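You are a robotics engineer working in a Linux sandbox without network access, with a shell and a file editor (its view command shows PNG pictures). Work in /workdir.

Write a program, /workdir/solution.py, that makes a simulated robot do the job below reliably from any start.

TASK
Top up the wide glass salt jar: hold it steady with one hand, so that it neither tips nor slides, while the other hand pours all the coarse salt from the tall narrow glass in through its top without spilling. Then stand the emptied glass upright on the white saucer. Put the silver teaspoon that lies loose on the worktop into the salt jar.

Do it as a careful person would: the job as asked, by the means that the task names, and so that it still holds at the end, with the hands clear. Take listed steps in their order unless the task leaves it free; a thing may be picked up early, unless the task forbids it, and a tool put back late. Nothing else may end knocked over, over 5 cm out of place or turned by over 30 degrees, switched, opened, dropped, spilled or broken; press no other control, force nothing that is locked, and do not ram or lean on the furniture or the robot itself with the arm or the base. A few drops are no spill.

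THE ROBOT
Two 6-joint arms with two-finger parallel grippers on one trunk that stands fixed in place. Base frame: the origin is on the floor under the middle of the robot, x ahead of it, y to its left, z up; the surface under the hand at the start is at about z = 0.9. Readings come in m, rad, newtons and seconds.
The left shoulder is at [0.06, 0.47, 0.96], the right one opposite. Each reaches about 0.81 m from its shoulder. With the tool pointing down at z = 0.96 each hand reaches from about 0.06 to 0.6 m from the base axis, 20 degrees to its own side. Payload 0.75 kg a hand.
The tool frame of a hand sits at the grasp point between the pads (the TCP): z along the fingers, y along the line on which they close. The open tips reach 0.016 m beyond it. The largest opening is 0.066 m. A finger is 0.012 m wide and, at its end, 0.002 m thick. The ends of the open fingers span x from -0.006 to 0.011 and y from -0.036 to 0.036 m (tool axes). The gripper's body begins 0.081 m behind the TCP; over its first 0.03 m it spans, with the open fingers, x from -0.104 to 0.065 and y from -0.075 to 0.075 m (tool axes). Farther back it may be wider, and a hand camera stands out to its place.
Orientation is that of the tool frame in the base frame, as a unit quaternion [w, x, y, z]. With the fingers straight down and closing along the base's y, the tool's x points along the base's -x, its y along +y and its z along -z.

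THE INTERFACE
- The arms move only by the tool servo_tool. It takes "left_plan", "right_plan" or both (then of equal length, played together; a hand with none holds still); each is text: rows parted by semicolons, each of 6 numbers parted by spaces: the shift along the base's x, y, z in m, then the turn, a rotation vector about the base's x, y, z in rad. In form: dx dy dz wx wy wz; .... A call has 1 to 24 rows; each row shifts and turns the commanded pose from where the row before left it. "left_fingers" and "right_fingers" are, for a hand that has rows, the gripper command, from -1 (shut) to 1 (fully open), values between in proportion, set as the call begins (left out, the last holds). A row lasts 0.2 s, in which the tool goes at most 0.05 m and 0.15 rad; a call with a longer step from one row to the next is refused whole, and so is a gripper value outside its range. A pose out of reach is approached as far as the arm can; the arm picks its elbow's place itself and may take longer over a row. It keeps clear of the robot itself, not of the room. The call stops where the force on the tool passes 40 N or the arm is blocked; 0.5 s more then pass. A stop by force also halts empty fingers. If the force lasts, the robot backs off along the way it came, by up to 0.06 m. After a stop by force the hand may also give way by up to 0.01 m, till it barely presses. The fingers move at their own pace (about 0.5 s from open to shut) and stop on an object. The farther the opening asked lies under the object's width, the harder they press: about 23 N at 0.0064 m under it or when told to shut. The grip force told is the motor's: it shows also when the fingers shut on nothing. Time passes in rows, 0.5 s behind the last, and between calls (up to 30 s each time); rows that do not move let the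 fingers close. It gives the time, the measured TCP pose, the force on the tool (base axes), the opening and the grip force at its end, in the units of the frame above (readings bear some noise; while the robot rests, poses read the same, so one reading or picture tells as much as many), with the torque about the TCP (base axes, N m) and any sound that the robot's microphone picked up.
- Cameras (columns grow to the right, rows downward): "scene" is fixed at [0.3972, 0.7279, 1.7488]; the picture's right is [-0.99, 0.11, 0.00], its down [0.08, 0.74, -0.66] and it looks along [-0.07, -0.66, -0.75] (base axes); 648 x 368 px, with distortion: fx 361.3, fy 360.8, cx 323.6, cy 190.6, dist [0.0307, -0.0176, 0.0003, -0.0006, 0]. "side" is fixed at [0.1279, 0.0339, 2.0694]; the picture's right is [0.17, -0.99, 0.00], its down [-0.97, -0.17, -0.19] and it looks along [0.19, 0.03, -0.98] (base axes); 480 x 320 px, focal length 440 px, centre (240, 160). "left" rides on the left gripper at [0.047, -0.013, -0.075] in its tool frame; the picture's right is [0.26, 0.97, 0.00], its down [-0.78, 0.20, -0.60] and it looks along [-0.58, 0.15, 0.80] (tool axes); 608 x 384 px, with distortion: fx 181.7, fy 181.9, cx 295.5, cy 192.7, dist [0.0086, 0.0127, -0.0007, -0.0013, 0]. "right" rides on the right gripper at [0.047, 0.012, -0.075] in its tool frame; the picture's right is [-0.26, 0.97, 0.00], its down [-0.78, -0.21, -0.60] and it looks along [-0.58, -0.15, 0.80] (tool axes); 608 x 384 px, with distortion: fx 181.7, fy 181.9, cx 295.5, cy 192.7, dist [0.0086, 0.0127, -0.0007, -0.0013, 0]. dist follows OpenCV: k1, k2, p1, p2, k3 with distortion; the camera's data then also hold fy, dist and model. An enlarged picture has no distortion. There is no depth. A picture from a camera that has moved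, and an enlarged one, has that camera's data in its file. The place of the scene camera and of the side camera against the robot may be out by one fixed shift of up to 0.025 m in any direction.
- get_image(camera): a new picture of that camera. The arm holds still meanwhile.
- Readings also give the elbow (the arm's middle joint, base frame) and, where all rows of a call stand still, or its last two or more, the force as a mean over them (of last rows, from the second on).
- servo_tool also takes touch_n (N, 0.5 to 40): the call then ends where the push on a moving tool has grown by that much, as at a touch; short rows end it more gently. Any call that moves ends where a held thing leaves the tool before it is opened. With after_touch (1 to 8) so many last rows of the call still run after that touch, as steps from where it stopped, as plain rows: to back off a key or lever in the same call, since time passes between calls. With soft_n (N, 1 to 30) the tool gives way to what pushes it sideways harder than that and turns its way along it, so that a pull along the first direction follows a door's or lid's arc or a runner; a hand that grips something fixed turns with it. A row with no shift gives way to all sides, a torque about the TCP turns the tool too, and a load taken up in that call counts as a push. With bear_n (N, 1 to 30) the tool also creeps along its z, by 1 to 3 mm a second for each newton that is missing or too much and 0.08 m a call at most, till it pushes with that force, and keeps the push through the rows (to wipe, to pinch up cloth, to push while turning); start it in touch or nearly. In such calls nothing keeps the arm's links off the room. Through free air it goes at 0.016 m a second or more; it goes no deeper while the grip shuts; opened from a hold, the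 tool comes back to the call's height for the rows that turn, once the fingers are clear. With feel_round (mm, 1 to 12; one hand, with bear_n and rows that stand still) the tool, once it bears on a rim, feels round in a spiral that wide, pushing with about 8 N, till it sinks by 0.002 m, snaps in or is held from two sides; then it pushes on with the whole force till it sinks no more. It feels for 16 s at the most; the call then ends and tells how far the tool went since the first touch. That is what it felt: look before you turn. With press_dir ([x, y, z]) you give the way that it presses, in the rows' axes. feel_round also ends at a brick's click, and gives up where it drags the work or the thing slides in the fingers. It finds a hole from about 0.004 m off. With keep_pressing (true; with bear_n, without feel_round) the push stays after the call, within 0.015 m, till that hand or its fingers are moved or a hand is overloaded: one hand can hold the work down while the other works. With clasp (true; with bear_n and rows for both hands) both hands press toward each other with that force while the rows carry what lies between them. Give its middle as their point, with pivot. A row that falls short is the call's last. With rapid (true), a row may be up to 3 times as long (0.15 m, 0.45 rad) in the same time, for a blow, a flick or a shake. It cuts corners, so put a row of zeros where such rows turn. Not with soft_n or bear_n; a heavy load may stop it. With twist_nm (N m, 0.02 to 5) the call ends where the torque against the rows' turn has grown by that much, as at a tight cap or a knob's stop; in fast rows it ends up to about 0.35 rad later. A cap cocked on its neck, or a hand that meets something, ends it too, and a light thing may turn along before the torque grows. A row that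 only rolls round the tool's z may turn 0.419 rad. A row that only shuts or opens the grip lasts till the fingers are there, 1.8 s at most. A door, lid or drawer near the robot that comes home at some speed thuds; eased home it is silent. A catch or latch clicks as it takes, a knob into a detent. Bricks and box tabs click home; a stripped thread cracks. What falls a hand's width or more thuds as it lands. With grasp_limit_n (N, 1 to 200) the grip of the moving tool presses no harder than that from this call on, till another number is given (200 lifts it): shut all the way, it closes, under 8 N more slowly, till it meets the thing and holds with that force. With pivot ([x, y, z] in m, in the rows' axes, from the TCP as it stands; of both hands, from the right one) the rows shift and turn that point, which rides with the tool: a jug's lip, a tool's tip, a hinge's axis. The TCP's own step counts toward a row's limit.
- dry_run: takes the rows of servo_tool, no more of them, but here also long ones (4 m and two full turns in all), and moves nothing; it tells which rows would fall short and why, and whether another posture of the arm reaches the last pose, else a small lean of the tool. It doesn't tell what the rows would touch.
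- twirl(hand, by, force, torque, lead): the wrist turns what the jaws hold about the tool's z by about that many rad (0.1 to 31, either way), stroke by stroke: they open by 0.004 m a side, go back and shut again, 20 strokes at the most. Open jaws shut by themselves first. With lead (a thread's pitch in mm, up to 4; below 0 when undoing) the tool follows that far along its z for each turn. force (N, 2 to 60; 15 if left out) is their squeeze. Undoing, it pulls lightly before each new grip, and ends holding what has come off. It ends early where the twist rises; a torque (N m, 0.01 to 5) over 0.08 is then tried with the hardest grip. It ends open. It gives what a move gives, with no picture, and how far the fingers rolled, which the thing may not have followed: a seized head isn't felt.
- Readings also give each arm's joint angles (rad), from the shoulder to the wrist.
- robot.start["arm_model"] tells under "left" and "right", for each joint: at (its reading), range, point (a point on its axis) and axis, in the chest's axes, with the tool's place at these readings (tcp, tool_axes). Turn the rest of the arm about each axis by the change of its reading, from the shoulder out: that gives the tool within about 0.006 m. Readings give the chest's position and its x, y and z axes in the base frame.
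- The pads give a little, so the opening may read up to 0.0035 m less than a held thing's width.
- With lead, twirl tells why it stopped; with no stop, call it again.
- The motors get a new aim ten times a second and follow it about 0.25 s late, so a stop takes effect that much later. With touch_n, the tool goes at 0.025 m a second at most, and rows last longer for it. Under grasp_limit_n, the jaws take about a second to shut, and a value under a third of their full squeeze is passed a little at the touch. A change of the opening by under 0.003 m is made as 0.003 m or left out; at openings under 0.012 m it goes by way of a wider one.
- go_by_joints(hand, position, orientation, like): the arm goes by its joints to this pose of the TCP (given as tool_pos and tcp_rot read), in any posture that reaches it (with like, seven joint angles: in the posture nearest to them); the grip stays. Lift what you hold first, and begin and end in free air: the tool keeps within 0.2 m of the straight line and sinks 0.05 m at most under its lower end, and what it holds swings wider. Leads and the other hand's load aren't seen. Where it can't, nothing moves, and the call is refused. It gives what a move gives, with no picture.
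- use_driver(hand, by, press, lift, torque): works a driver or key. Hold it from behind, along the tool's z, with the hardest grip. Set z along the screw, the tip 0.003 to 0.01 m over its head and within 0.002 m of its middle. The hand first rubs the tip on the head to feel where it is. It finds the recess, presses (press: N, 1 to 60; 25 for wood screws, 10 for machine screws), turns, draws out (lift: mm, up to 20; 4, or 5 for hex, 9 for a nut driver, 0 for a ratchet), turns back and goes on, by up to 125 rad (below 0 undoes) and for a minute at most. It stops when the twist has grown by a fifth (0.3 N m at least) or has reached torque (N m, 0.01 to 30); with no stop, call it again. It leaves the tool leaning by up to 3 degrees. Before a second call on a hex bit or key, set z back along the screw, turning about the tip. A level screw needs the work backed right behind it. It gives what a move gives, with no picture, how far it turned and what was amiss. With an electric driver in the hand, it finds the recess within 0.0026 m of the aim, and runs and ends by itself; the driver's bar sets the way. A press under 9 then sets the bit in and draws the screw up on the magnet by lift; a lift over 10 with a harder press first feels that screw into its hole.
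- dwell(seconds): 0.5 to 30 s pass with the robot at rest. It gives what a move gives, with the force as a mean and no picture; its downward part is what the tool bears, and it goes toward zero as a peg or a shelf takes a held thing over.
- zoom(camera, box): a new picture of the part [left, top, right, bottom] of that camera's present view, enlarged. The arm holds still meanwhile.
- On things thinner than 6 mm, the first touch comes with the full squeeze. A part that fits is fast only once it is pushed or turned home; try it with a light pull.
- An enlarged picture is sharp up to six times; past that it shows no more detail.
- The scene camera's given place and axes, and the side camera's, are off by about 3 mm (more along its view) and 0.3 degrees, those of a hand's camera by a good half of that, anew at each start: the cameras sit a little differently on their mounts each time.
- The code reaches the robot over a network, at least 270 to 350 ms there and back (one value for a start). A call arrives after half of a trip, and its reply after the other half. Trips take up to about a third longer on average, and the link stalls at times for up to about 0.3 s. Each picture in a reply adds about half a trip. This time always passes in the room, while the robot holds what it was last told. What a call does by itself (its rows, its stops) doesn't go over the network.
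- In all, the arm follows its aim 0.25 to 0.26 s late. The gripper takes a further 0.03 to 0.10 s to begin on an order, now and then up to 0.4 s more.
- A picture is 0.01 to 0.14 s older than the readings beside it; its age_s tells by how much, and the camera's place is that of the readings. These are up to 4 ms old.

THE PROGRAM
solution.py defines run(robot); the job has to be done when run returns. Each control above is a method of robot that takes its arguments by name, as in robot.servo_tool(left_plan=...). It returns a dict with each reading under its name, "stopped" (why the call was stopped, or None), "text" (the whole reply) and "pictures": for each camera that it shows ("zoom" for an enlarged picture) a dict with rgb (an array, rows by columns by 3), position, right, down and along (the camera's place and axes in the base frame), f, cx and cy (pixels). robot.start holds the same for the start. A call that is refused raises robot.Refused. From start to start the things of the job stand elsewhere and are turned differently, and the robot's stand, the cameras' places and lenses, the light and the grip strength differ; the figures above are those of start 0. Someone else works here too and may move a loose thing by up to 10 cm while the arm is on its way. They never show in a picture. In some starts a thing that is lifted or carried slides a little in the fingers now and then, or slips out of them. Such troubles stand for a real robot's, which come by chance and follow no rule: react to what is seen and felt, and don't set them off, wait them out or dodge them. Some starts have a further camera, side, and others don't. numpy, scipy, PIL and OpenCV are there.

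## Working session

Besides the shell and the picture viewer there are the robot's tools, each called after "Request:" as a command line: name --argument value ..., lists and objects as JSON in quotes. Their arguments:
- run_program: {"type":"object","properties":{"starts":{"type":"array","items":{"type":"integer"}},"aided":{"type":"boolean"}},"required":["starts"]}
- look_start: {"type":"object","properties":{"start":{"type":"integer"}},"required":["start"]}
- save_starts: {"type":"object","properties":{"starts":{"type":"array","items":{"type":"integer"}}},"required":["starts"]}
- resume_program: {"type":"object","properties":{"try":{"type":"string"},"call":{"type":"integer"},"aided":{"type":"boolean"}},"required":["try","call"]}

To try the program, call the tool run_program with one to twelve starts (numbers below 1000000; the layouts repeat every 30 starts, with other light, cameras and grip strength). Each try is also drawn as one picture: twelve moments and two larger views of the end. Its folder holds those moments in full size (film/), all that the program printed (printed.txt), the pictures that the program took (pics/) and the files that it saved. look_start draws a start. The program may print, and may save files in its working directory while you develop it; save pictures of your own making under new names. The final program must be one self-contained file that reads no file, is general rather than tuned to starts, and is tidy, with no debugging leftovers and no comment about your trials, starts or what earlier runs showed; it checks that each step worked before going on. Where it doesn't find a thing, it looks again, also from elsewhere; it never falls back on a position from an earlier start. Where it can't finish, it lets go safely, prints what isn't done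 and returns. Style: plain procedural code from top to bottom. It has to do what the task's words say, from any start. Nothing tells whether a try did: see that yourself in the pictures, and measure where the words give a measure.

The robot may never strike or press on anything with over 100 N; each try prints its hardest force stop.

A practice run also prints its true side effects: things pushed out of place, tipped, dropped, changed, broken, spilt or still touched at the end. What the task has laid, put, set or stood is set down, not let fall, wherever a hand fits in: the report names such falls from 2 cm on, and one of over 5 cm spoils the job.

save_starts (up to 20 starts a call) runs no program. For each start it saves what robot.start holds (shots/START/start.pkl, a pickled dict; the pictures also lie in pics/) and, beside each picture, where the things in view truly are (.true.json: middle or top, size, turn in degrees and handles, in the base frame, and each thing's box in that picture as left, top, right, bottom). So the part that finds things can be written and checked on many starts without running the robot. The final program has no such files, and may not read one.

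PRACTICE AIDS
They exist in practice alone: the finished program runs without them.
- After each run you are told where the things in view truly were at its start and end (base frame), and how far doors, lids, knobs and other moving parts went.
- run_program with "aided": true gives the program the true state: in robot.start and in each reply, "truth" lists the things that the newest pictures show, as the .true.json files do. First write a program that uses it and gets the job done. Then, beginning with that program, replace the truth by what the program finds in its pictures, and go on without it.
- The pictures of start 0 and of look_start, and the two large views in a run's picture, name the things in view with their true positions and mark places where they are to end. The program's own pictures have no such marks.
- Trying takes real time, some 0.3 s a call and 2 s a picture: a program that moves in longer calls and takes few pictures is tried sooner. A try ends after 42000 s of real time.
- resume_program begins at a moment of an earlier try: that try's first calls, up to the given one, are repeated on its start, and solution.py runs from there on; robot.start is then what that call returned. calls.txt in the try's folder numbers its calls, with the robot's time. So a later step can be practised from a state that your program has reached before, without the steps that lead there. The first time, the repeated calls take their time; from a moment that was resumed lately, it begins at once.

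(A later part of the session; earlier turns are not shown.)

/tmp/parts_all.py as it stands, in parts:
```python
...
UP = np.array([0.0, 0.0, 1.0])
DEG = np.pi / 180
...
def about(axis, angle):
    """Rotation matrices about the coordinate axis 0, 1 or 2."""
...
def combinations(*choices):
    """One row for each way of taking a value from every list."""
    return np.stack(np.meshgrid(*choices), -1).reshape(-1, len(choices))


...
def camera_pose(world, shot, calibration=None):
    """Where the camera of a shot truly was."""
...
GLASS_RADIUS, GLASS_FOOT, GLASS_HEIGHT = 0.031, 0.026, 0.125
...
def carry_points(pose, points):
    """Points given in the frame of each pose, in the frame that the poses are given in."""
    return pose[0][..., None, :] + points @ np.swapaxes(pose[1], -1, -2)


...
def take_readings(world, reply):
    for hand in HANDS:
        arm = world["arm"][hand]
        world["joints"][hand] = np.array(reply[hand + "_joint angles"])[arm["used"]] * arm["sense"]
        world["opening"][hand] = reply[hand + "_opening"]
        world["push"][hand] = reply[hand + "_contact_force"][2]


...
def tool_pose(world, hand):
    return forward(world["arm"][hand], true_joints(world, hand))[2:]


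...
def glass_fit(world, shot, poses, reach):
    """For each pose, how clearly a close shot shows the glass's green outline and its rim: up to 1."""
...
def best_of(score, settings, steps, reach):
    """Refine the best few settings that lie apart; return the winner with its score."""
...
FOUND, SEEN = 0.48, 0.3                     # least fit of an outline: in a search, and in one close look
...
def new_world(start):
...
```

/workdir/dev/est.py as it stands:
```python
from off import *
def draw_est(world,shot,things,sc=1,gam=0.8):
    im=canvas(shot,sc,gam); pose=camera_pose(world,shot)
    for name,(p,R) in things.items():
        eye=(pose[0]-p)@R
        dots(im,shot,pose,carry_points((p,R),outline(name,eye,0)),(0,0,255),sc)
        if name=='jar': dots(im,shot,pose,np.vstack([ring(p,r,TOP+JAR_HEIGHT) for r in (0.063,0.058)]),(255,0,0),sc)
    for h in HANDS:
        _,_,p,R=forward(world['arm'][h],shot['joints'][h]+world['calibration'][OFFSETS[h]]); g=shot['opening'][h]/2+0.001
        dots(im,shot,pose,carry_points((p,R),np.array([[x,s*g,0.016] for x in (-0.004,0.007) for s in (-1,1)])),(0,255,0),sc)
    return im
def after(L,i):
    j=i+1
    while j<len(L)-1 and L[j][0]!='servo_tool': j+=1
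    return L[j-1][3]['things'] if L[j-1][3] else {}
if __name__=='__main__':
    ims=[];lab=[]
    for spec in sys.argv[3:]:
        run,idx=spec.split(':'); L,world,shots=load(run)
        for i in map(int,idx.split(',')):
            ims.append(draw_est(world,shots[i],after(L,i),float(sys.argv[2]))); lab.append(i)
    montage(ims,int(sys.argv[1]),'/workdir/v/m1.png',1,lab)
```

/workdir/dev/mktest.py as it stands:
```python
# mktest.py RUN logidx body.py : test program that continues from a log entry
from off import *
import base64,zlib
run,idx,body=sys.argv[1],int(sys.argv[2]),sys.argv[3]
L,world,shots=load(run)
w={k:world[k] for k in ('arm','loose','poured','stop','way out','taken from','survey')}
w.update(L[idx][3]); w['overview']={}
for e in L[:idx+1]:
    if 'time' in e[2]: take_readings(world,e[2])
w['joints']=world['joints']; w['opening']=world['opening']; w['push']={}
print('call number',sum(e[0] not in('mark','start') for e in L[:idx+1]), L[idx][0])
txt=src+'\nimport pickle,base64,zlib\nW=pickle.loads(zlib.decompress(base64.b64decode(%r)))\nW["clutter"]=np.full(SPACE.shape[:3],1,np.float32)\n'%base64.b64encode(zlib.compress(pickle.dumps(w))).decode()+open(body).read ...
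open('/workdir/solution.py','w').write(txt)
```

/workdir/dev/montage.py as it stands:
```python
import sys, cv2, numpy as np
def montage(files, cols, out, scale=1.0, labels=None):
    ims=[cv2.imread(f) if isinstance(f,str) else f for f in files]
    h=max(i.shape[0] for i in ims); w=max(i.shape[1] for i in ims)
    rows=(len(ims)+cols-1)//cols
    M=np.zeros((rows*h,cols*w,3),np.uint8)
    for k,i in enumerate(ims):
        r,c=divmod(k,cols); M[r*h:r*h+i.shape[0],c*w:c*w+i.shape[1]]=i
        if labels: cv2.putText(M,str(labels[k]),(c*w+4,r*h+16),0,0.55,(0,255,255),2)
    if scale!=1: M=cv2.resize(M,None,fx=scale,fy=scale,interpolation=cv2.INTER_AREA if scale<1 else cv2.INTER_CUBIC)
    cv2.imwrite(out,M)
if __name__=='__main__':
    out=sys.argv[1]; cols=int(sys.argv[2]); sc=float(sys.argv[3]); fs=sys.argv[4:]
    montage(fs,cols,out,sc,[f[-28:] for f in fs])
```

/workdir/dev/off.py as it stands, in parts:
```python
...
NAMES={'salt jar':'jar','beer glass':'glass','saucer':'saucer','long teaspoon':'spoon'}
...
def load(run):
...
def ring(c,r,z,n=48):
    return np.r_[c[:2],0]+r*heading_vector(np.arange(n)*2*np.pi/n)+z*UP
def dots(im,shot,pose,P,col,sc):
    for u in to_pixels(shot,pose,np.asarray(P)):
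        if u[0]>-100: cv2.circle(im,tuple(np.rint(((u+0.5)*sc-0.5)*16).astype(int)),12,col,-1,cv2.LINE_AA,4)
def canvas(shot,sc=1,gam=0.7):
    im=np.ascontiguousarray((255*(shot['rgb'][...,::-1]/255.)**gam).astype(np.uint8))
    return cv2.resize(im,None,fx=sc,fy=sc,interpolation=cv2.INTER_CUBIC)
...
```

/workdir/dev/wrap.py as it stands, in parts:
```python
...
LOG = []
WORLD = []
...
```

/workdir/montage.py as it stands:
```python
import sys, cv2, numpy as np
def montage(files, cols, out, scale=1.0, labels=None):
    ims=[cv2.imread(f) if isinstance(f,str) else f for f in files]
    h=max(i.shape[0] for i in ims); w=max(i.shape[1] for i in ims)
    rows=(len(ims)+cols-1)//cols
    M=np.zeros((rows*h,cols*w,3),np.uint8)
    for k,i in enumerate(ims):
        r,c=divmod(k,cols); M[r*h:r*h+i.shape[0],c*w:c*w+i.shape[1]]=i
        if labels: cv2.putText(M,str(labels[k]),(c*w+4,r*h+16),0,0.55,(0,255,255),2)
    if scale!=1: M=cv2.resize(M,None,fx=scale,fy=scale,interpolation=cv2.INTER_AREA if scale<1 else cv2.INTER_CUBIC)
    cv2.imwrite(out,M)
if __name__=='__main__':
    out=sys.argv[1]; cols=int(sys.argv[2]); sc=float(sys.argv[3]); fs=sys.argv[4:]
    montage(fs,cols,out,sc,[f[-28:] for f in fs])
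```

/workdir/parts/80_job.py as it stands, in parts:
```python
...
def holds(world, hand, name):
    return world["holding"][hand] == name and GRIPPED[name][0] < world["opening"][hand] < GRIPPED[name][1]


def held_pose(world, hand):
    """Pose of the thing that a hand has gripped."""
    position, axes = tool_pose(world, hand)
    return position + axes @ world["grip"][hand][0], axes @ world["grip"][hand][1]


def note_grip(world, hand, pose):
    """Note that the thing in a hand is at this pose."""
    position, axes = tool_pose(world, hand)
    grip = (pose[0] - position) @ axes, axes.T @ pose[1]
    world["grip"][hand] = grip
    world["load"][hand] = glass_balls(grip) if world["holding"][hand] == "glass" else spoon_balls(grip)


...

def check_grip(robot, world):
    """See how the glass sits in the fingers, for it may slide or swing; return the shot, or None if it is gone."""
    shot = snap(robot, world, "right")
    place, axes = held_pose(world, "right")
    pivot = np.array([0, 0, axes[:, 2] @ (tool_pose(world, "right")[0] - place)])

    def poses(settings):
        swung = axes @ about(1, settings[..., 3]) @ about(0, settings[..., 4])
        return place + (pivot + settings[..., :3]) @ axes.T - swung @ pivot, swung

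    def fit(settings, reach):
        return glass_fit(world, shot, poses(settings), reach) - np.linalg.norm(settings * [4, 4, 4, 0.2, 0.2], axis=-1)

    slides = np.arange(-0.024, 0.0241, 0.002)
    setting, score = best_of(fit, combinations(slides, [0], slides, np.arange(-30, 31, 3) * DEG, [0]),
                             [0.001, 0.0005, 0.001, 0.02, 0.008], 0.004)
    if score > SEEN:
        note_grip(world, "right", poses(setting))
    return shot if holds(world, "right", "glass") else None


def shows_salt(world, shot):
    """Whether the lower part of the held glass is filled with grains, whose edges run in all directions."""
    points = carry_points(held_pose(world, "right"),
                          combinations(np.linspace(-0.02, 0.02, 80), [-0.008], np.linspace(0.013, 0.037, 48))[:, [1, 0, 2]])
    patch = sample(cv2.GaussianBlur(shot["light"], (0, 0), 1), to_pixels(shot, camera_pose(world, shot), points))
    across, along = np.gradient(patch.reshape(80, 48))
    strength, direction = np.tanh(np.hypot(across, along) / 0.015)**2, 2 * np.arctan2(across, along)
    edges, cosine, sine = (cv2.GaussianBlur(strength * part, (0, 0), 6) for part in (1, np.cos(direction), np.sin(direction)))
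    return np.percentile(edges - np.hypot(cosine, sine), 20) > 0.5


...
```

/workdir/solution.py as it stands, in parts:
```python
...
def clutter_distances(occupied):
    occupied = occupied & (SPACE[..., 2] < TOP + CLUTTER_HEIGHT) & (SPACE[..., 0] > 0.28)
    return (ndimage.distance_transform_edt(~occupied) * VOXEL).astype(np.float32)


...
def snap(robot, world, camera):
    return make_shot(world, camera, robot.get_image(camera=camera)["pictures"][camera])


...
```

View /workdir/v/m1.png

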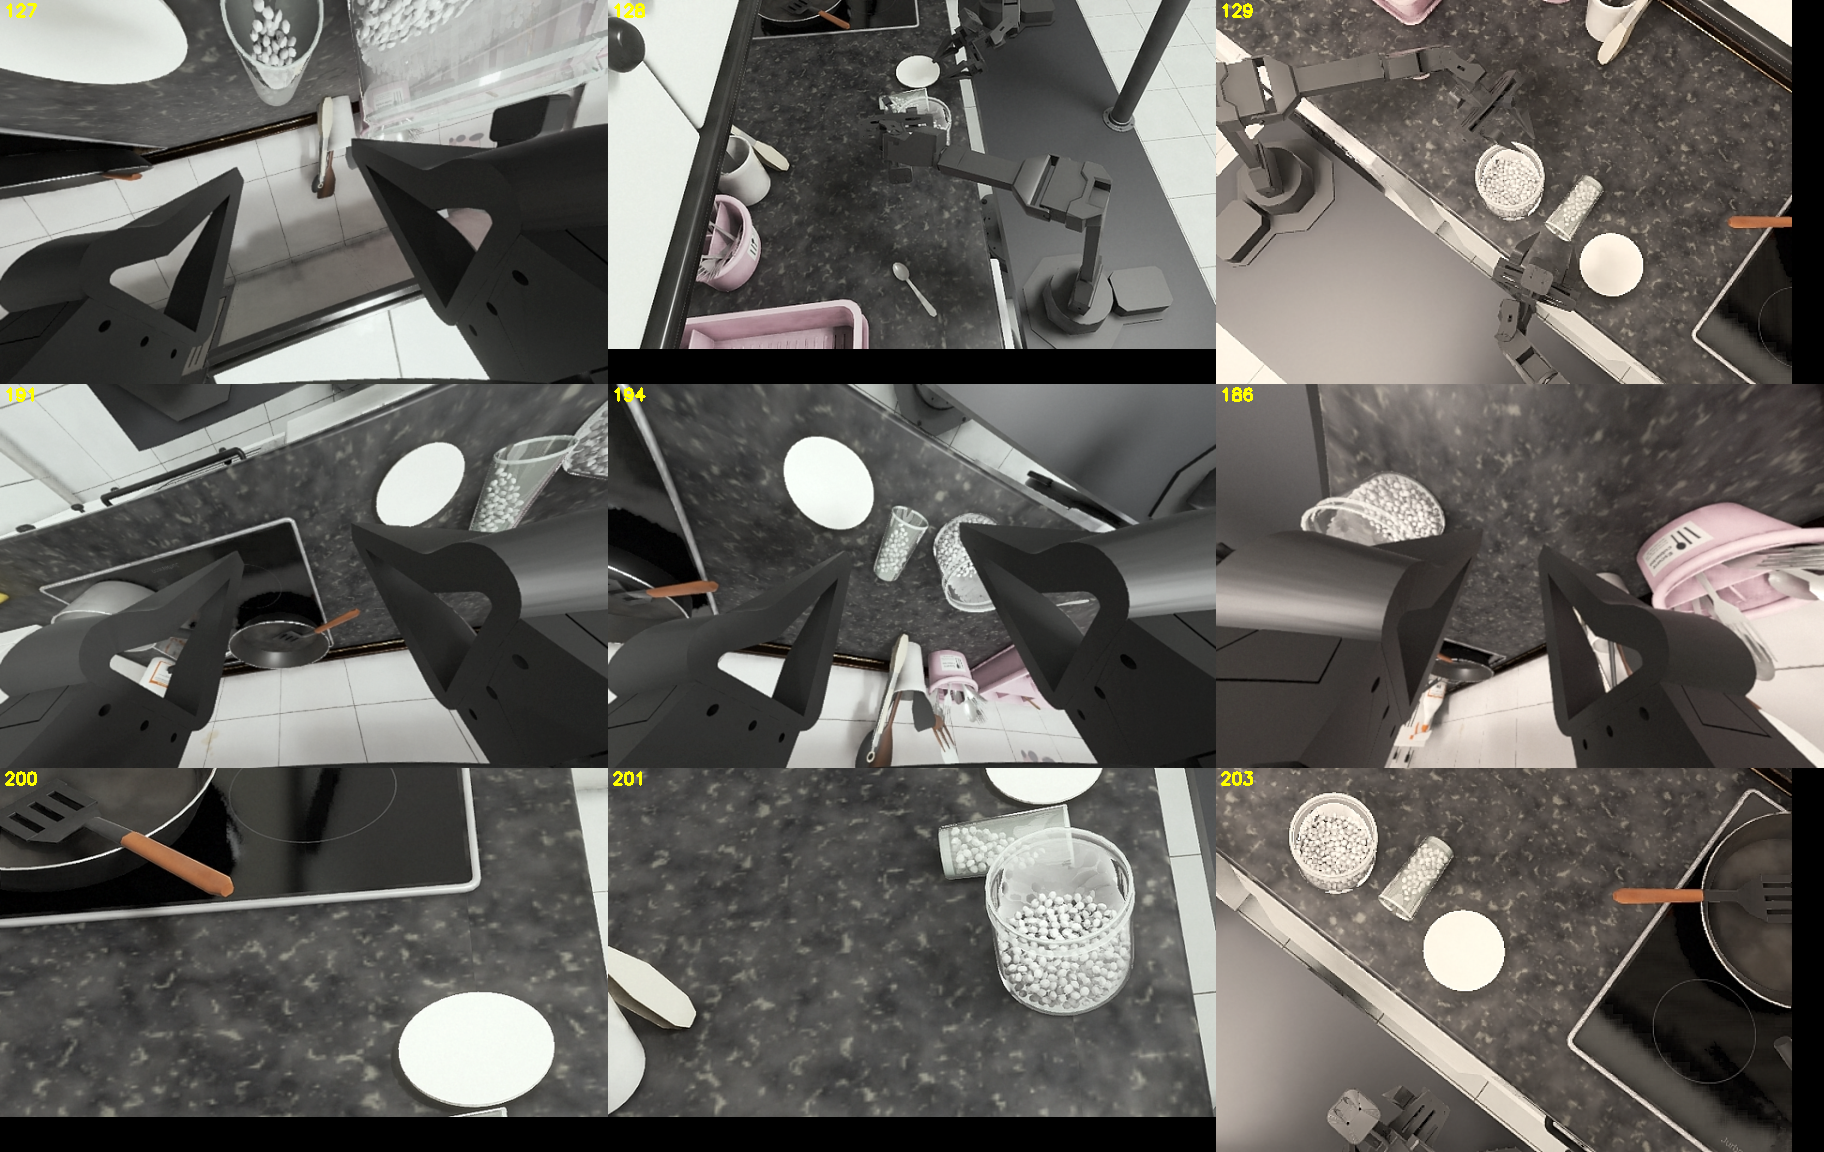

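```bash
cd /workdir/dev; cat > t_slip.py <<'E'
def run(robot):
    rows=ROWS.split(';')
    for i in range(0,len(rows),2):
        r=robot.servo_tool(right_plan=';'.join(rows[i:i+2]))
        g=[t for t in r['truth'] if t['name']=='beer glass'][0]
        print(i,r['time'],r['right_tool_pos'],r['right_opening'],r['right_finger_force'],np.round(np.array(g['centre'])-r['right_tool_pos'],3),g['tilt'],r['stopped'])
        if r['stopped']: print(r['text']); break
E
python3 - <<'E'
import pickle
L=pickle.load(open('/workdir/runs/020_start12/log.pkl','rb'))
open('t_slip.py','a').write('ROWS=%r\n'%L[116][1]['right_plan'])
print(L[116][1]['right_plan'].count(';')+1); print(L[116][2]['text'])
print(L[116][1]['right_plan'].replace('; ','\n'))
E
python3 mktest.py 020_start12 114 t_slip.py
```

```text
19
time: 191.9
left_tool_pos: [0.4033, 0.0695, 1.0221]
left_tcp_rot: [0.343, 0.634, -0.609, 0.331]
left_contact_force: [1.5, 0.1, 2.1]
left_ft_torque: [0.38, 0.06, -0.05]
left_opening: 0.0097
left_finger_force: 10.9
left_joint angles: [0.597, 0.255, 0.0, 1.672, 1.108, 0.883, 1.602]
left_elbow: [0.17, 0.395, 1.2352]
right_tool_pos: [0.3681, -0.0651, 0.9842]
right_tcp_rot: [0.541, -0.047, 0.836, 0.082]
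right_contact_force: [1.4, 2.4, -0.5]
right_ft_torque: [0.05, 0.09, 0.36]
right_opening: 0.0
right_finger_force: 24.8
right_joint angles: [1.234, 0.281, 0.0, 1.881, -1.484, 0.908, 2.108]
right_elbow: [0.1061, -0.3369, 1.232]
right joints allow a turn about the tool's z of: [0.873, -5.061]
chest position: [0.0001, 0.0002, 0.9599]
chest axes: [[1.0, 0.0, 0.0], [0.0, 1.0, 0.0], [0.0, 0.0, 1.0]]
stopped in row 19 (right hand): the held thing left the tool; the commanded pose is now the measured one
-0.000645 -0.004037 0.007731 0.006448 -0.001230 -0.022238
-0.006187 -0.003023 0.012697 -0.004005 -0.002761 -0.015551
-0.012030 -0.006701 0.013816 -0.028103 0.001623 0.005631
-0.012486 0.006577 0.012693 -0.000753 -0.007960 0.068187
-0.010330 0.007762 0.005386 -0.002750 -0.005653 0.067845
-0.008793 0.008497 0.002303 -0.001457 -0.004478 0.068010
-0.007880 0.008986 0.000528 -0.000687 -0.003792 0.068069
-0.007267 0.009364 -0.000678 0.004871 -0.005522 0.065744
-0.006867 0.009676 -0.001578 0.000148 -0.002840 0.068129
-0.006536 0.009986 -0.002362 0.000384 -0.002406 0.068151
-0.006254 0.010311 -0.003091 0.000540 -0.001962 0.068169
-0.006008 0.010666 -0.003819 0.000618 -0.001468 0.068185
-0.005682 0.011130 -0.004650 0.000665 -0.001013 0.068168
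-0.005365 0.011760 -0.005990 -0.000123 -0.000067 0.068158
-0.004530 0.014159 -0.022693 -0.031281 0.013670 0.068151
-0.004765 0.013615 -0.009821 0.000168 0.004585 0.067974
-0.002658 0.010314 -0.009055 -0.000414 0.005256 0.043572
0.000745 0.009222 0.001062 0.016607 -0.002768 0.016667
0.000000 0.000000 0.000000 0.000000 0.000000 0.000000
call number 67 get_image
```

Request:
resume_program --try "020_start12" --call 67 --aided true

```text
start 12: the program ran to its end; ended at 197 s after 10 calls; force stops 0; side effects: cana tipped; salt jar is still touched; cana is still touched; picture: runs/021_start12/film.png
truly, at the start (base frame, m): salt jar middle [0.34, 0.073, 0.959], turned -158.0 degrees; beer glass middle [0.481, -0.187, 0.963], turned -97.0 degrees; saucer middle [0.344, -0.179, 0.907], turned -167.0 degrees; long teaspoon middle [0.393, 0.422, 0.904], turned -56.0 degrees; saucepan middle [0.451, -0.752, 0.967], turned 75.0 degrees; slotted turner middle [0.635, -0.425, 0.951], turned -49.0 degrees; washer programme dial middle [0.192, 0.691, 0.793], turned to 0.0 degrees (shut 0.0, open 270.0)
truly, at the end (base frame, m): salt jar middle [0.342, 0.072, 0.959], turned -157.0 degrees; beer glass middle [0.385, -0.041, 0.947], turned -65.0 degrees; saucer middle [0.339, -0.179, 0.907], turned -161.0 degrees; long teaspoon middle [0.393, 0.422, 0.904], turned -56.0 degrees; tongs arm middle [0.726, 0.089, 0.996], turned to 0.2 degrees (shut 0.0, open 18.0); kitchen tongs middle [0.754, 0.082, 1.02], turned 167.0 degrees; nylon scraper middle [0.741, 0.16, 1.011], turned 73.0 degrees; wooden fork middle [0.752, 0.176, 1.029], turned 88.0 degrees; utensil crock middle [0.765, 0.143, 0.97], turned -90.0 degrees; plastic cooking spoon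 middle [0.775, 0.187, 1.047], turned 101.0 degrees; fork middle [0.731, 0.307, 0.982], turned 117.0 degrees; nylon serving spoon middle [0.79, 0.107, 1.044], turned -53.0 degrees; wooden spatula middle [0.814, 0.12, 1.067], turned -27.0 degrees; fork middle [0.76, 0.293, 0.999], turned -18.0 degrees; fork middle [0.746, 0.329, 0.973], turned 96.0 degrees; cutlery drainer middle [0.768, 0.31, 0.969], turned -90.0 degrees
truly, parts that move: washer programme dial turns from 0 (shut) to 270 (open) degrees: 0 at the start, 0 to 0 on the way, 0 at the end; tongs arm turns from 0 (shut) to 18 (open) degrees: 0.2 at the start, 0.2 to 0.2 on the way, 0.2 at the end
0 185.4 [0.4763, -0.2049, 0.9894] 0.052 32.9 [-0.002  0.01   0.014] 0 None
2 186.7 [0.4535, -0.2035, 1.0221] 0.0534 1.4 [-0.005  0.012 -0.003] 7 None
4 187.9 [0.434, -0.1881, 1.0292] 0.0515 32.9 [-0.006  0.014 -0.057] 22 None
6 189.2 [0.4177, -0.1698, 1.0292] 0.0517 32.7 [-0.008  0.015 -0.057] 22 None
8 190.6 [0.405, -0.1502, 1.0265] 0.0515 33.0 [-0.009  0.014 -0.057] 22 None
10 191.9 [0.3931, -0.1299, 1.024] 0.0515 33.2 [-0.01   0.015 -0.057] 23 None
12 193.3 [0.3835, -0.1095, 1.0237] 0.0517 33.6 [-0.009  0.016 -0.057] 25 None
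14 194.6 [0.3718, -0.0801, 1.0033] 0.0517 33.0 [ 0.01   0.019 -0.046] 53 None
16 195.9 [0.3684, -0.0649, 0.9847] 0.0513 31.5 [ 0.017  0.023 -0.038] 67 None
18 197.0 [0.3682, -0.0643, 0.9845] 0.0513 32.0 [ 0.017  0.023 -0.038] 67 None
```

```bash
cd /workdir/dev; cat > slips.py <<'E'
from off import *
for run in sys.argv[1:]:
    try: L=pickle.load(open(run+'/log.pkl','rb'))
    except Exception as e: continue
    world=new_world(L[0][2]); world['calibration']=L[-1][3]['calibration']; last={}; out=[]
    for i,e in enumerate(L):
        n,k,r,s=e
        if 'time' not in r: continue
        take_readings(world,r)
        for h,name in (('right','glass'),('left','spoon')):
            t=[t for t in r.get('truth',[]) if NAMES.get(t['name'])==name]
            if s.get('holding',{}).get(h)!=name: last.pop(h,None); continue
            if not t: continue
            p,R=tool_pose(world,h); loc=(np.array(t[0]['centre'])-p)@R
            if h in last and n=='servo_tool' and h+'_plan' in k and h+'_fingers' not in k:
                d=np.linalg.norm(loc-last[h][0])
                if d>0.007 or r[h+'_finger_force']<15: out.append('[%d %s z%.0f>%.0f d%s f%.0f o%.1f>%.1f t%s]'%(i,name,last[h][1]*1e3-900,t[0]['centre'][2]*1e3-900,np.rint(1e3*(loc-last[h][0])).astype(int),r[h+'_finger_force'],last[h][2]*1e3,r[h+'_opening']*1e3,t[0].get('tilt')))
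            last[h]=loc,t[0]['centre'][2],r[h+'_opening']
    print(run.split('/')[-1],*out,flush=True)
E
python3 slips.py ../runs/009_* ../runs/015_* ../runs/020_* ../runs/00[4-8]_*
```

```text
009_start1 [140 glass z216>166 d[-14   4  -3] f30 o50.5>49.6 t77] [222 spoon z55>196 d[-7  2  1] f33 o12.1>12.1 t57] [230 spoon z102>80 d[  2   0 -12] f33 o12.1>12.1 t46]
009_start19
009_start2
009_start27
009_start5
015_start0 [234 spoon z51>195 d[ 4 10 -3] f23 o10.0>10.0 t34] [235 spoon z195>191 d[-7  2  1] f23 o10.0>10.0 t44]
015_start19 [220 spoon z67>4 d[ 122 -112   74] f24 o2.6>0.0 t0]
015_start2 [113 glass z86>98 d[ 0  8 -5] f33 o56.3>56.3 t0]
015_start21 [150 glass z88>105 d[ 1  6 -3] f29 o51.9>51.9 t2]
015_start4
015_start8 [144 glass z208>169 d[-5  7  1] f32 o53.3>53.3 t78] [157 glass z88>104 d[ 2  3 -6] f32 o53.3>51.4 t2] [242 spoon z55>195 d[ 2 -7  2] f33 o5.7>5.7 t53]
020_start10
020_start11 [141 glass z201>167 d[ 1 -7  0] f33 o53.1>53.1 t70] [233 spoon z85>62 d[-4  0 -8] f33 o9.9>9.9 t59]
020_start12 [116 glass z84>28 d[ 54 -10  50] f25 o52.0>0.0 t88]
020_start14 [139 glass z206>161 d[4 7 3] f32 o51.4>51.4 t77] [140 glass z161>86 d[-5  6 -2] f33 o51.4>51.4 t3] [218 spoon z51>181 d[-5 -8  0] f33 o10.0>10.0 t50] [219 spoon z181>207 d[ 8 -5  0] f33 o10.0>10.0 t68]
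020_start15
020_start16 [230 spoon z58>171 d[7 2 1] f29 o10.4>10.4 t24]
020_start7
020_start9Traceback (most recent call last):
  File "/workdir/dev/slips.py", line 5, in <module>
    world=new_world(L[0][2]); world['calibration']=L[-1][3]['calibration']; last={}; out=[]
                                                   ~~~~~~~~^^^^^^^^^^^^^^^
KeyError: 'calibration'
```

```bash
cd /workdir/dev; cat > mk2.py <<'E'
# mk2.py RUN logidx body.py : logged test program that continues from a log entry; body defines test(robot, world)
from off import *
import base64,zlib,json
run,idx,body=sys.argv[1],int(sys.argv[2]),sys.argv[3]
L,world,shots=load(run); s=int(run.split('start')[1])%30
CL=np.load('/workdir/dev/clutter_1.npy')
for f in glob.glob(f'/workdir/shots/{s}/pics/*.true.json'):
    for t in json.load(open(f))['things']:
        if t['name']=='washer programme dial': sh=np.rint((np.array(t['centre'][:2])-[0.192,0.641])*100).astype(int)
occ=ndimage.shift(CL,np.r_[sh,0],order=0,mode='nearest')
w={k:world[k] for k in ('arm','loose','poured','stop','way out','taken from','survey','push')}
w.update(L[idx][3])
for e in L[:idx+1]:
    if 'time' in e[2]: take_readings(world,e[2])
    if e[3].get('things',{}).get('glass'): w['taken from']['glass']=e[3]['things']['glass'][0]
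w['joints']=world['joints']; w['opening']=world['opening']
w['overview']={c:{**o,'light':0*np.abs(o['light']),'green':None} for c,o in world['overview'].items()}
st={k:v for k,v in L[0][2].items() if k not in('pictures','truth')}; st['pictures']={}
print('call number',sum(e[0] not in('mark','start') for e in L[:idx+1]), L[idx][0])
txt=src+open('wrap.py').read()+'''
import base64,zlib
W,OCC,ST=pickle.loads(zlib.decompress(base64.b64decode(%r)))
W["clutter"]=clutter_distances(OCC)
def _run(robot):
    LOG[0]=('start',{},ST,{}); WORLD.append(W); test(robot,W)
'''%base64.b64encode(zlib.compress(pickle.dumps((w,occ,st)))).decode()+open(body).read()
open('/workdir/solution.py','w').write(txt); print(len(txt))
E
python3 - <<'E'
import pickle
L=pickle.load(open('/workdir/runs/020_start12/log.pkl','rb'))
open('t_slip.py','w').write('''ROWS=%r
def test(robot,world):
    rows=ROWS.split(';')
    for i,j in ((0,6),(6,10),(10,13),(13,15),(15,17)):
        r=robot.servo_tool(right_plan=';'.join(rows[i:j])); take_readings(world,r)
        g=[t for t in r['truth'] if t['name']=='beer glass'][0]
        print(i,r['time'],r['right_tool_pos'],r['right_opening'],r['right_finger_force'],np.round(np.array(g['centre'])-r['right_tool_pos'],3),g['tilt'],r['stopped'],r['text'][-60:])
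        snap(robot,world,'right')
'''%L[116][1]['right_plan'])
E
python3 mk2.py 020_start12 115 t_slip.py
python3 - <<'E'
import pickle,glob,re
for run in sorted(glob.glob('/workdir/runs/02[0]_*')+glob.glob('/workdir/runs/015_*')):
    L=pickle.load(open(run+'/log.pkl','rb'))
    print(run[-11:],' '.join(e[1]['text'].split()[-1] for e in L if e[0]=='mark' and e[1]['text'].startswith('best_of') and len(re.findall(r'-?\d+',e[1]['text'].split(']')[0]))==5))
E
```

```text
call number 67 mark
91905
/015_start0 0.75 0.58 0.68 0.74 0.70 0.61 0.66 0.79
015_start19 0.67 0.35 0.56 0.53 0.62 0.59 0.65 0.34
/015_start2 0.58 0.61 0.40 0.41 0.52 0.54 0.53 0.47
015_start21 0.82 0.81 0.75 0.73 0.78 0.72 0.74 0.70
/015_start4 0.83 0.79 0.71 0.63 0.75 0.73 0.71 0.78 0.67
/015_start8 0.83 0.72 0.71 0.77 0.76 0.71 0.76 0.73
020_start10 0.81 0.83 0.72 0.70 0.77 0.68 0.67 0.72
020_start11 0.80 0.85 0.63 0.66 0.75 0.74 0.75 0.67
020_start12 0.80
020_start14 0.76 0.59 0.72 0.69 0.71 0.73 0.71 0.50
020_start15 0.78 0.83 0.68 0.72 0.72 0.66 0.69 0.69
020_start16 0.81 0.84 0.78 0.75 0.76 0.72 0.74 0.82
/020_start7 0.78 0.85 0.72 0.73 0.76 0.75 0.73 0.70
/020_start9 0.73 0.51 0.73 0.64 0.68 0.55 0.58 0.57
```

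Request:
resume_program --try "020_start12" --call 67 --aided true

```text
start 12: the program ran to its end; ended at 196 s after 10 calls; force stops 0; side effects: cana tipped; salt jar is still touched; picture: runs/022_start12/film.png
truly, at the start (base frame, m): salt jar middle [0.34, 0.073, 0.959], turned -158.0 degrees; beer glass middle [0.481, -0.187, 0.963], turned -97.0 degrees; saucer middle [0.344, -0.179, 0.907], turned -167.0 degrees; long teaspoon middle [0.393, 0.422, 0.904], turned -56.0 degrees; saucepan middle [0.451, -0.752, 0.967], turned 75.0 degrees; slotted turner middle [0.635, -0.425, 0.951], turned -49.0 degrees; washer programme dial middle [0.192, 0.691, 0.793], turned to 0.0 degrees (shut 0.0, open 270.0)
truly, at the end (base frame, m): salt jar middle [0.342, 0.072, 0.959], turned -157.0 degrees; beer glass middle [0.4, -0.042, 0.928], turned -75.0 degrees; saucer middle [0.338, -0.179, 0.907], turned -158.0 degrees; long teaspoon middle [0.393, 0.422, 0.904], turned -56.0 degrees; tongs arm middle [0.726, 0.089, 0.996], turned to 0.2 degrees (shut 0.0, open 18.0); kitchen tongs middle [0.754, 0.082, 1.02], turned 167.0 degrees; nylon scraper middle [0.741, 0.16, 1.011], turned 73.0 degrees; utensil crock middle [0.765, 0.143, 0.97], turned -90.0 degrees; fork middle [0.731, 0.307, 0.982], turned 117.0 degrees; nylon serving spoon middle [0.79, 0.107, 1.044], turned -53.0 degrees; fork middle [0.774, 0.252, 0.999], turned -83.0 degrees; fork middle [0.76, 0.293, 0.999], turned -18.0 degrees; fork middle [0.746, 0.329, 0.973], turned 96.0 degrees; cutlery drainer middle [0.768, 0.31, 0.969], turned -90.0 degrees; spoon middle [0.795, 0.268, 0.997], turned -54.0 degrees
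truly, parts that move: washer programme dial turns from 0 (shut) to 270 (open) degrees: 0 at the start, 0 to 0 on the way, 0 at the end; tongs arm turns from 0 (shut) to 18 (open) degrees: 0.2 at the start, 0.2 to 0.2 on the way, 0.2 at the end
0 186.7 [0.4338, -0.1869, 1.0309] 0.0541 32.6 [-0.003  0.008 -0.064] 18 None st axes: [[1.0, 0.0, 0.0], [0.0, 1.0, 0.0], [0.0, 0.0, 1.0]]
6 189.1 [0.406, -0.1511, 1.0311] 0.0538 32.8 [-0.002  0.01  -0.064] 18 None st axes: [[1.0, 0.0, 0.0], [0.0, 1.0, 0.0], [0.0, 0.0, 1.0]]
10 191.2 [0.3906, -0.1215, 1.0314] 0.0538 33.1 [-0.003  0.012 -0.064] 19 None st axes: [[1.0, 0.0, 0.0], [0.0, 1.0, 0.0], [0.0, 0.0, 1.0]]
13 193.0 [0.382, -0.0979, 1.0299] 0.0543 33.5 [ 0.     0.01  -0.063] 24 None : [[1.0, 0.0, 0.0002], [0.0, 1.0, 0.0], [-0.0002, 0.0, 1.0]]
15 194.8 [0.3714, -0.0706, 1.0123] 0.0561 32.7 [ 0.01   0.006 -0.05 ] 43 None : [[1.0, 0.0, 0.0002], [0.0, 1.0, 0.0], [-0.0002, 0.0, 1.0]]
```

```bash
cd /workdir/dev; python3 - <<'E'
from off import *
L,world,shots=load('022_start12')
ims=[canvas(s,1,0.9) for i,s in shots.items()]
L0,_,s0=load('020_start12'); ims.append(canvas(s0[114],1,0.9))
montage(ims,3,'/workdir/v/m1.png',1,list(shots)+['before'])
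E
```

```text
(no output)
```

View /workdir/v/m1.png

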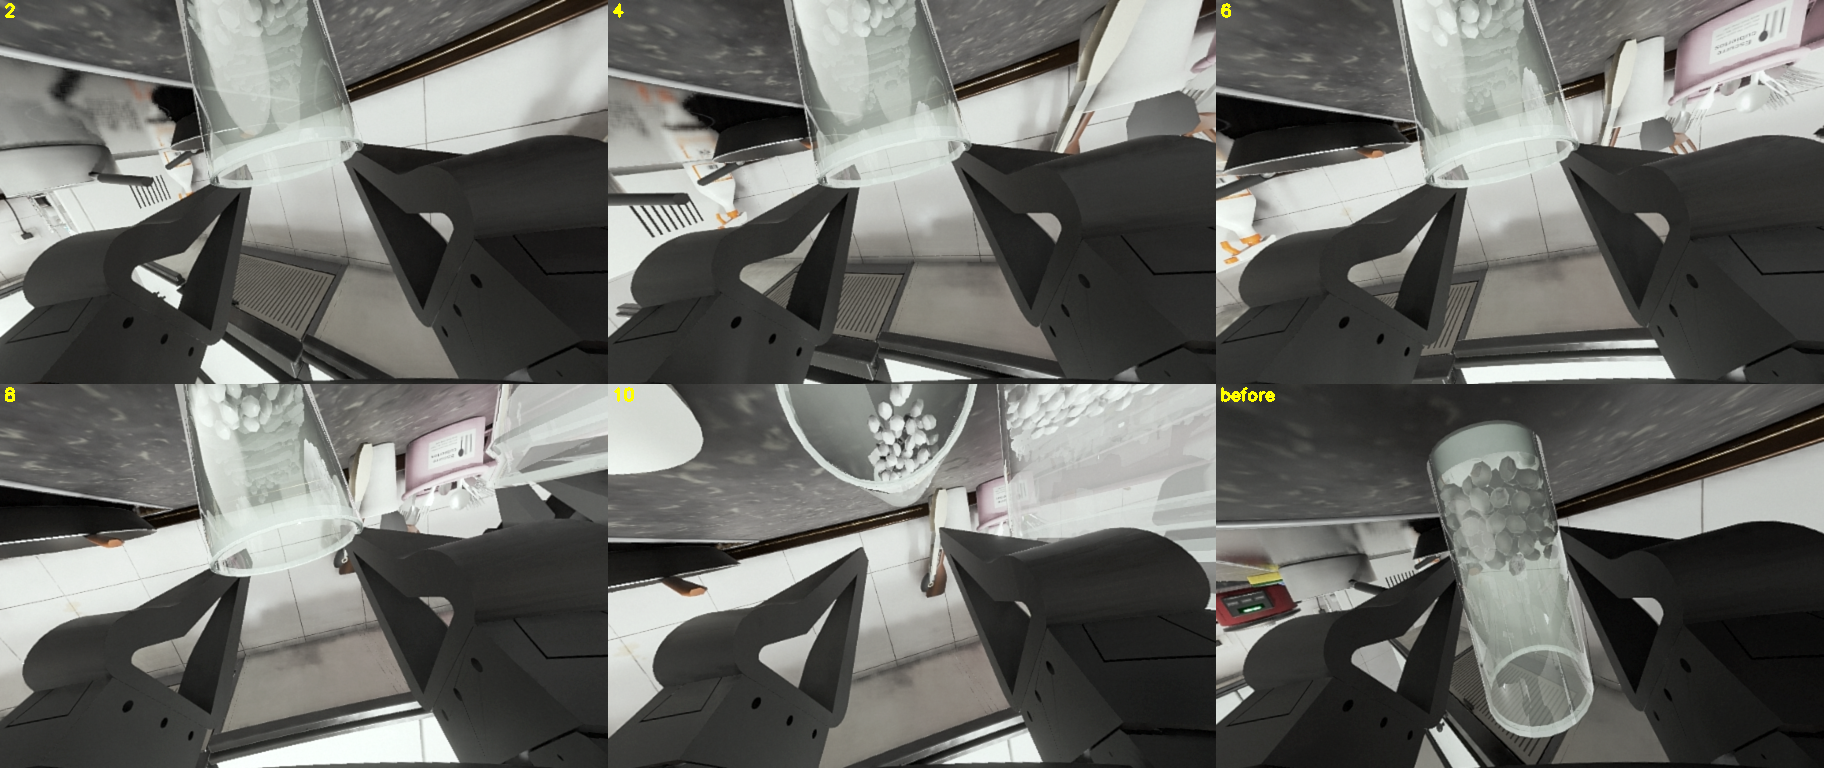

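```bash
cd /workdir; cp -r parts /workdir/dev/parts_v1; python3 - <<'E'
p='parts/80_job.py'; s=open(p).read()
a=s.index('def check_grip'); b=s.index('def shows_salt')
s=s[:a]+'''def grip_height(world):
    """How far above its foot the glass is gripped."""
    place, axes = world["grip"]["right"]
    return -place @ axes[:, 2]


def see_grip(world, shot):
    """Note how a shot shows the glass in the fingers, where it may have slid along its axis or swung."""
    (place, axes), height = held_pose(world, "right"), grip_height(world)

    def poses(settings):
        swung = axes @ about(1, settings[..., 3]) @ about(0, settings[..., 4])
        pinch = place + (settings[..., :3] * [1, 1, 0] + height * UP) @ axes.T
        return pinch - swung[..., 2] * (height + settings[..., 2:3]), swung

    def fit(settings, reach):
        doubt = np.minimum(np.linalg.norm(settings * [4, 4, 4, 0.2, 0.2], axis=-1), 0.15)
        return glass_fit(world, shot, poses(settings), reach) - doubt

    settings = combinations(np.arange(-7, 8) * 0.003, [0], np.arange(-0.021, GLASS_HEIGHT + 0.01 - height, 0.003),
                            np.arange(-11, 12) * 4 * DEG, [0])
    setting, score = best_of(fit, settings, [0.001, 0.0005, 0.001, 0.02, 0.012], 0.004)
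    if score > SEEN:
        note_grip(world, "right", poses(setting))


def check_grip(robot, world):
    """Look at the glass in the fingers; return the shot, or None if the glass is gone or has slid far."""
    if not holds(world, "right", "glass"):
        return None
    shot, before = snap(robot, world, "right"), grip_height(world)
    see_grip(world, shot)
    return shot if holds(world, "right", "glass") and abs(grip_height(world) - before) < 0.012 else None


'''+s[b:]
open(p,'w').write(s)
E
cd dev; cat > sg.py <<'E'
from off import *
import off,re
_b=best_of; last=[]
def bo(*a):
    r=_b(*a); last[:]=r; return r
off.best_of=bo
for run in sys.argv[1:]:
    L,world,shots=load(run); out=[]
    for i,s in shots.items():
        if isinstance(i,str) or s['camera']!='right' or s['snap'].get('holding',{}).get('right')!='glass' or s['opening']['right']<0.04: continue
        for k in('grip','load','holding','calibration'): world[k]=s['snap'][k].copy()
        world['joints']=s['joints']; t=time.time()
        see_grip(world,s); p,R=held_pose(world,'right'); tr=s['truth']['glass']
        old=L[i+1][1].get('text','').split()[-1:]
        far=np.abs(last[0][:3]).max()>0.006 or np.abs(last[0][3:]).max()>0.1
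        out.append('%.2f'%last[1]+('[%d %s tilt %.0f/%s e%s old%s]'%(i,np.rint(1e3*last[0]).astype(int),np.arccos(R[2,2])/DEG,tr.get('tilt'),np.rint(1e3*(p+0.0625*R[:,2]-tr['centre'])).astype(int),old) if far else ''))
    print(run[-11:],*out,'%.1fs'%(time.time()-t),flush=True)
E
python3 sg.py 022_start12 $(cd ../runs; ls -d 015_*) > /tmp/a.txt & sleep 3; python3 sg.py $(cd ../runs; ls -d 020_*) > /tmp/b.txt; wait; cat /tmp/a.txt /tmp/b.txt
```

```text
022_start12 0.23[2 [ -21    0   81 -244  -44] tilt 2/18 e[ 5  7 79] old[]] 0.16[4 [-16   0  -2 114 -13] tilt 3/18 e[ 3  7 79] old[]] 0.25[6 [ -20    0   81 -261  -41] tilt 4/20 e[ 0  5 78] old[]] 0.13[8 [-16   1  -6  52  20] tilt 5/24 e[-5  7 77] old[]] 0.16[10 [  6  -1  -7 -10  39] tilt 4/88 e[-33 -20  98] old['end']] 1.6s
015_start0 0.75 0.53 0.67 0.74 0.70 0.60 0.66 0.79 0.82 0.76 1.5s
015_start19 0.67 0.34 0.55 0.53 0.62 0.57 0.65 0.31[159 [  6   1 -17   9  24] tilt 2/2 e[ 1  5 16] old['0.34']] 0.40 0.35[177 [ -4   1 -11 114  39] tilt 6/0 e[ 0  6 26] old[]] 1.5s
015_start2 0.58 0.61 0.40 0.41 0.52 0.54 0.53 0.47 0.48 0.46 1.5s
015_start21 0.82 0.81 0.75 0.73 0.78 0.72 0.73 0.70 0.71 0.73 1.5s
015_start4 0.83 0.81 0.71 0.65 0.71 0.73 0.69 0.74 0.66 0.68 0.68 1.5s
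015_start8 0.82 0.72 0.72 0.77 0.76 0.72 0.76 0.72 0.74 0.77 1.4s
020_start10 0.81 0.83 0.70 0.68 0.77 0.68 0.65 0.71 0.73 0.70 1.6s
020_start11 0.82 0.84 0.63 0.66 0.75 0.73 0.75 0.67 0.65 0.62 1.5s
020_start12 0.80 1.5s
020_start14 0.76 0.59 0.72 0.70 0.72 0.73 0.71 0.51 0.51 0.49 1.6s
020_start15 0.77 0.83 0.68 0.72 0.72 0.66 0.69 0.69 0.72 0.66 1.5s
020_start16 0.81 0.84 0.78 0.75 0.77 0.72 0.73 0.82 0.83 0.81 1.5s
020_start7 0.77 0.85 0.72 0.73 0.75 0.75 0.73 0.69 0.71 0.71 1.5s
020_start9 0.74 0.74 0.51 0.72 0.61 0.68 0.55 0.58 0.54 0.53 0.46 1.4s
```

```bash
cd /workdir/dev; cat > sg2.py <<'E'
from off import *
import off,re
from est import draw_est
_b=best_of; last=[]
def bo(*a):
    r=_b(*a); last[:]=r; return r
off.best_of=bo
ims=[];lab=[]
for spec in sys.argv[1:]:
    run,idx=spec.split(':'); L,world,shots=load(run)
    for i in map(int,idx.split(',')):
        s=shots[i]
        for k in('grip','load','holding','calibration'): world[k]=s['snap'][k].copy()
        world['joints']=s['joints']; off.SEEN=-1
        see_grip(world,s); p,R=held_pose(world,'right'); tr=s['truth']['glass']
        print(i,np.rint(1e3*last[0]).astype(int),'%.2f'%last[1],'tilt %.0f/%s'%(np.arccos(R[2,2])/DEG,tr.get('tilt')),np.rint(1e3*(p+0.0625*R[:,2]-tr['centre'])))
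        im=draw_est(world,s,{'glass':(p,R)},1,0.9); dots(im,s,camera_pose(world,s),carry_points((p,R),ring(np.zeros(2),0.0295,0.1235)),(255,0,0),1)
        g=np.clip(128+s['green']/0.0006,0,255).astype(np.uint8)
        ims+=[im[:,100:500],cv2.cvtColor(g,cv2.COLOR_GRAY2BGR)[:,100:500]]; lab+=[i,'']
montage(ims,4,'/workdir/v/m1.png',1,lab)
E
python3 sg2.py 022_start12:2,4,6,8 015_start19:159,177
```

```text
2 [ -21    0   81 -244  -44] 0.23 tilt 16/18 [ 3.  5. -1.]
4 [-16   0  -2 114 -13] 0.16 tilt 4/18 [-11.   9.  80.]
6 [ -20    0   81 -261  -41] 0.25 tilt 19/20 [3. 2. 0.]
8 [-16   1  -6  52  20] 0.13 tilt 2/24 [-20.   5.  81.]
159 [  6   1 -17   9  24] 0.31 tilt 2/2 [ 1.  5. 16.]
177 [ -4   1 -11 114  39] 0.35 tilt 6/0 [-0.  6. 26.]
```

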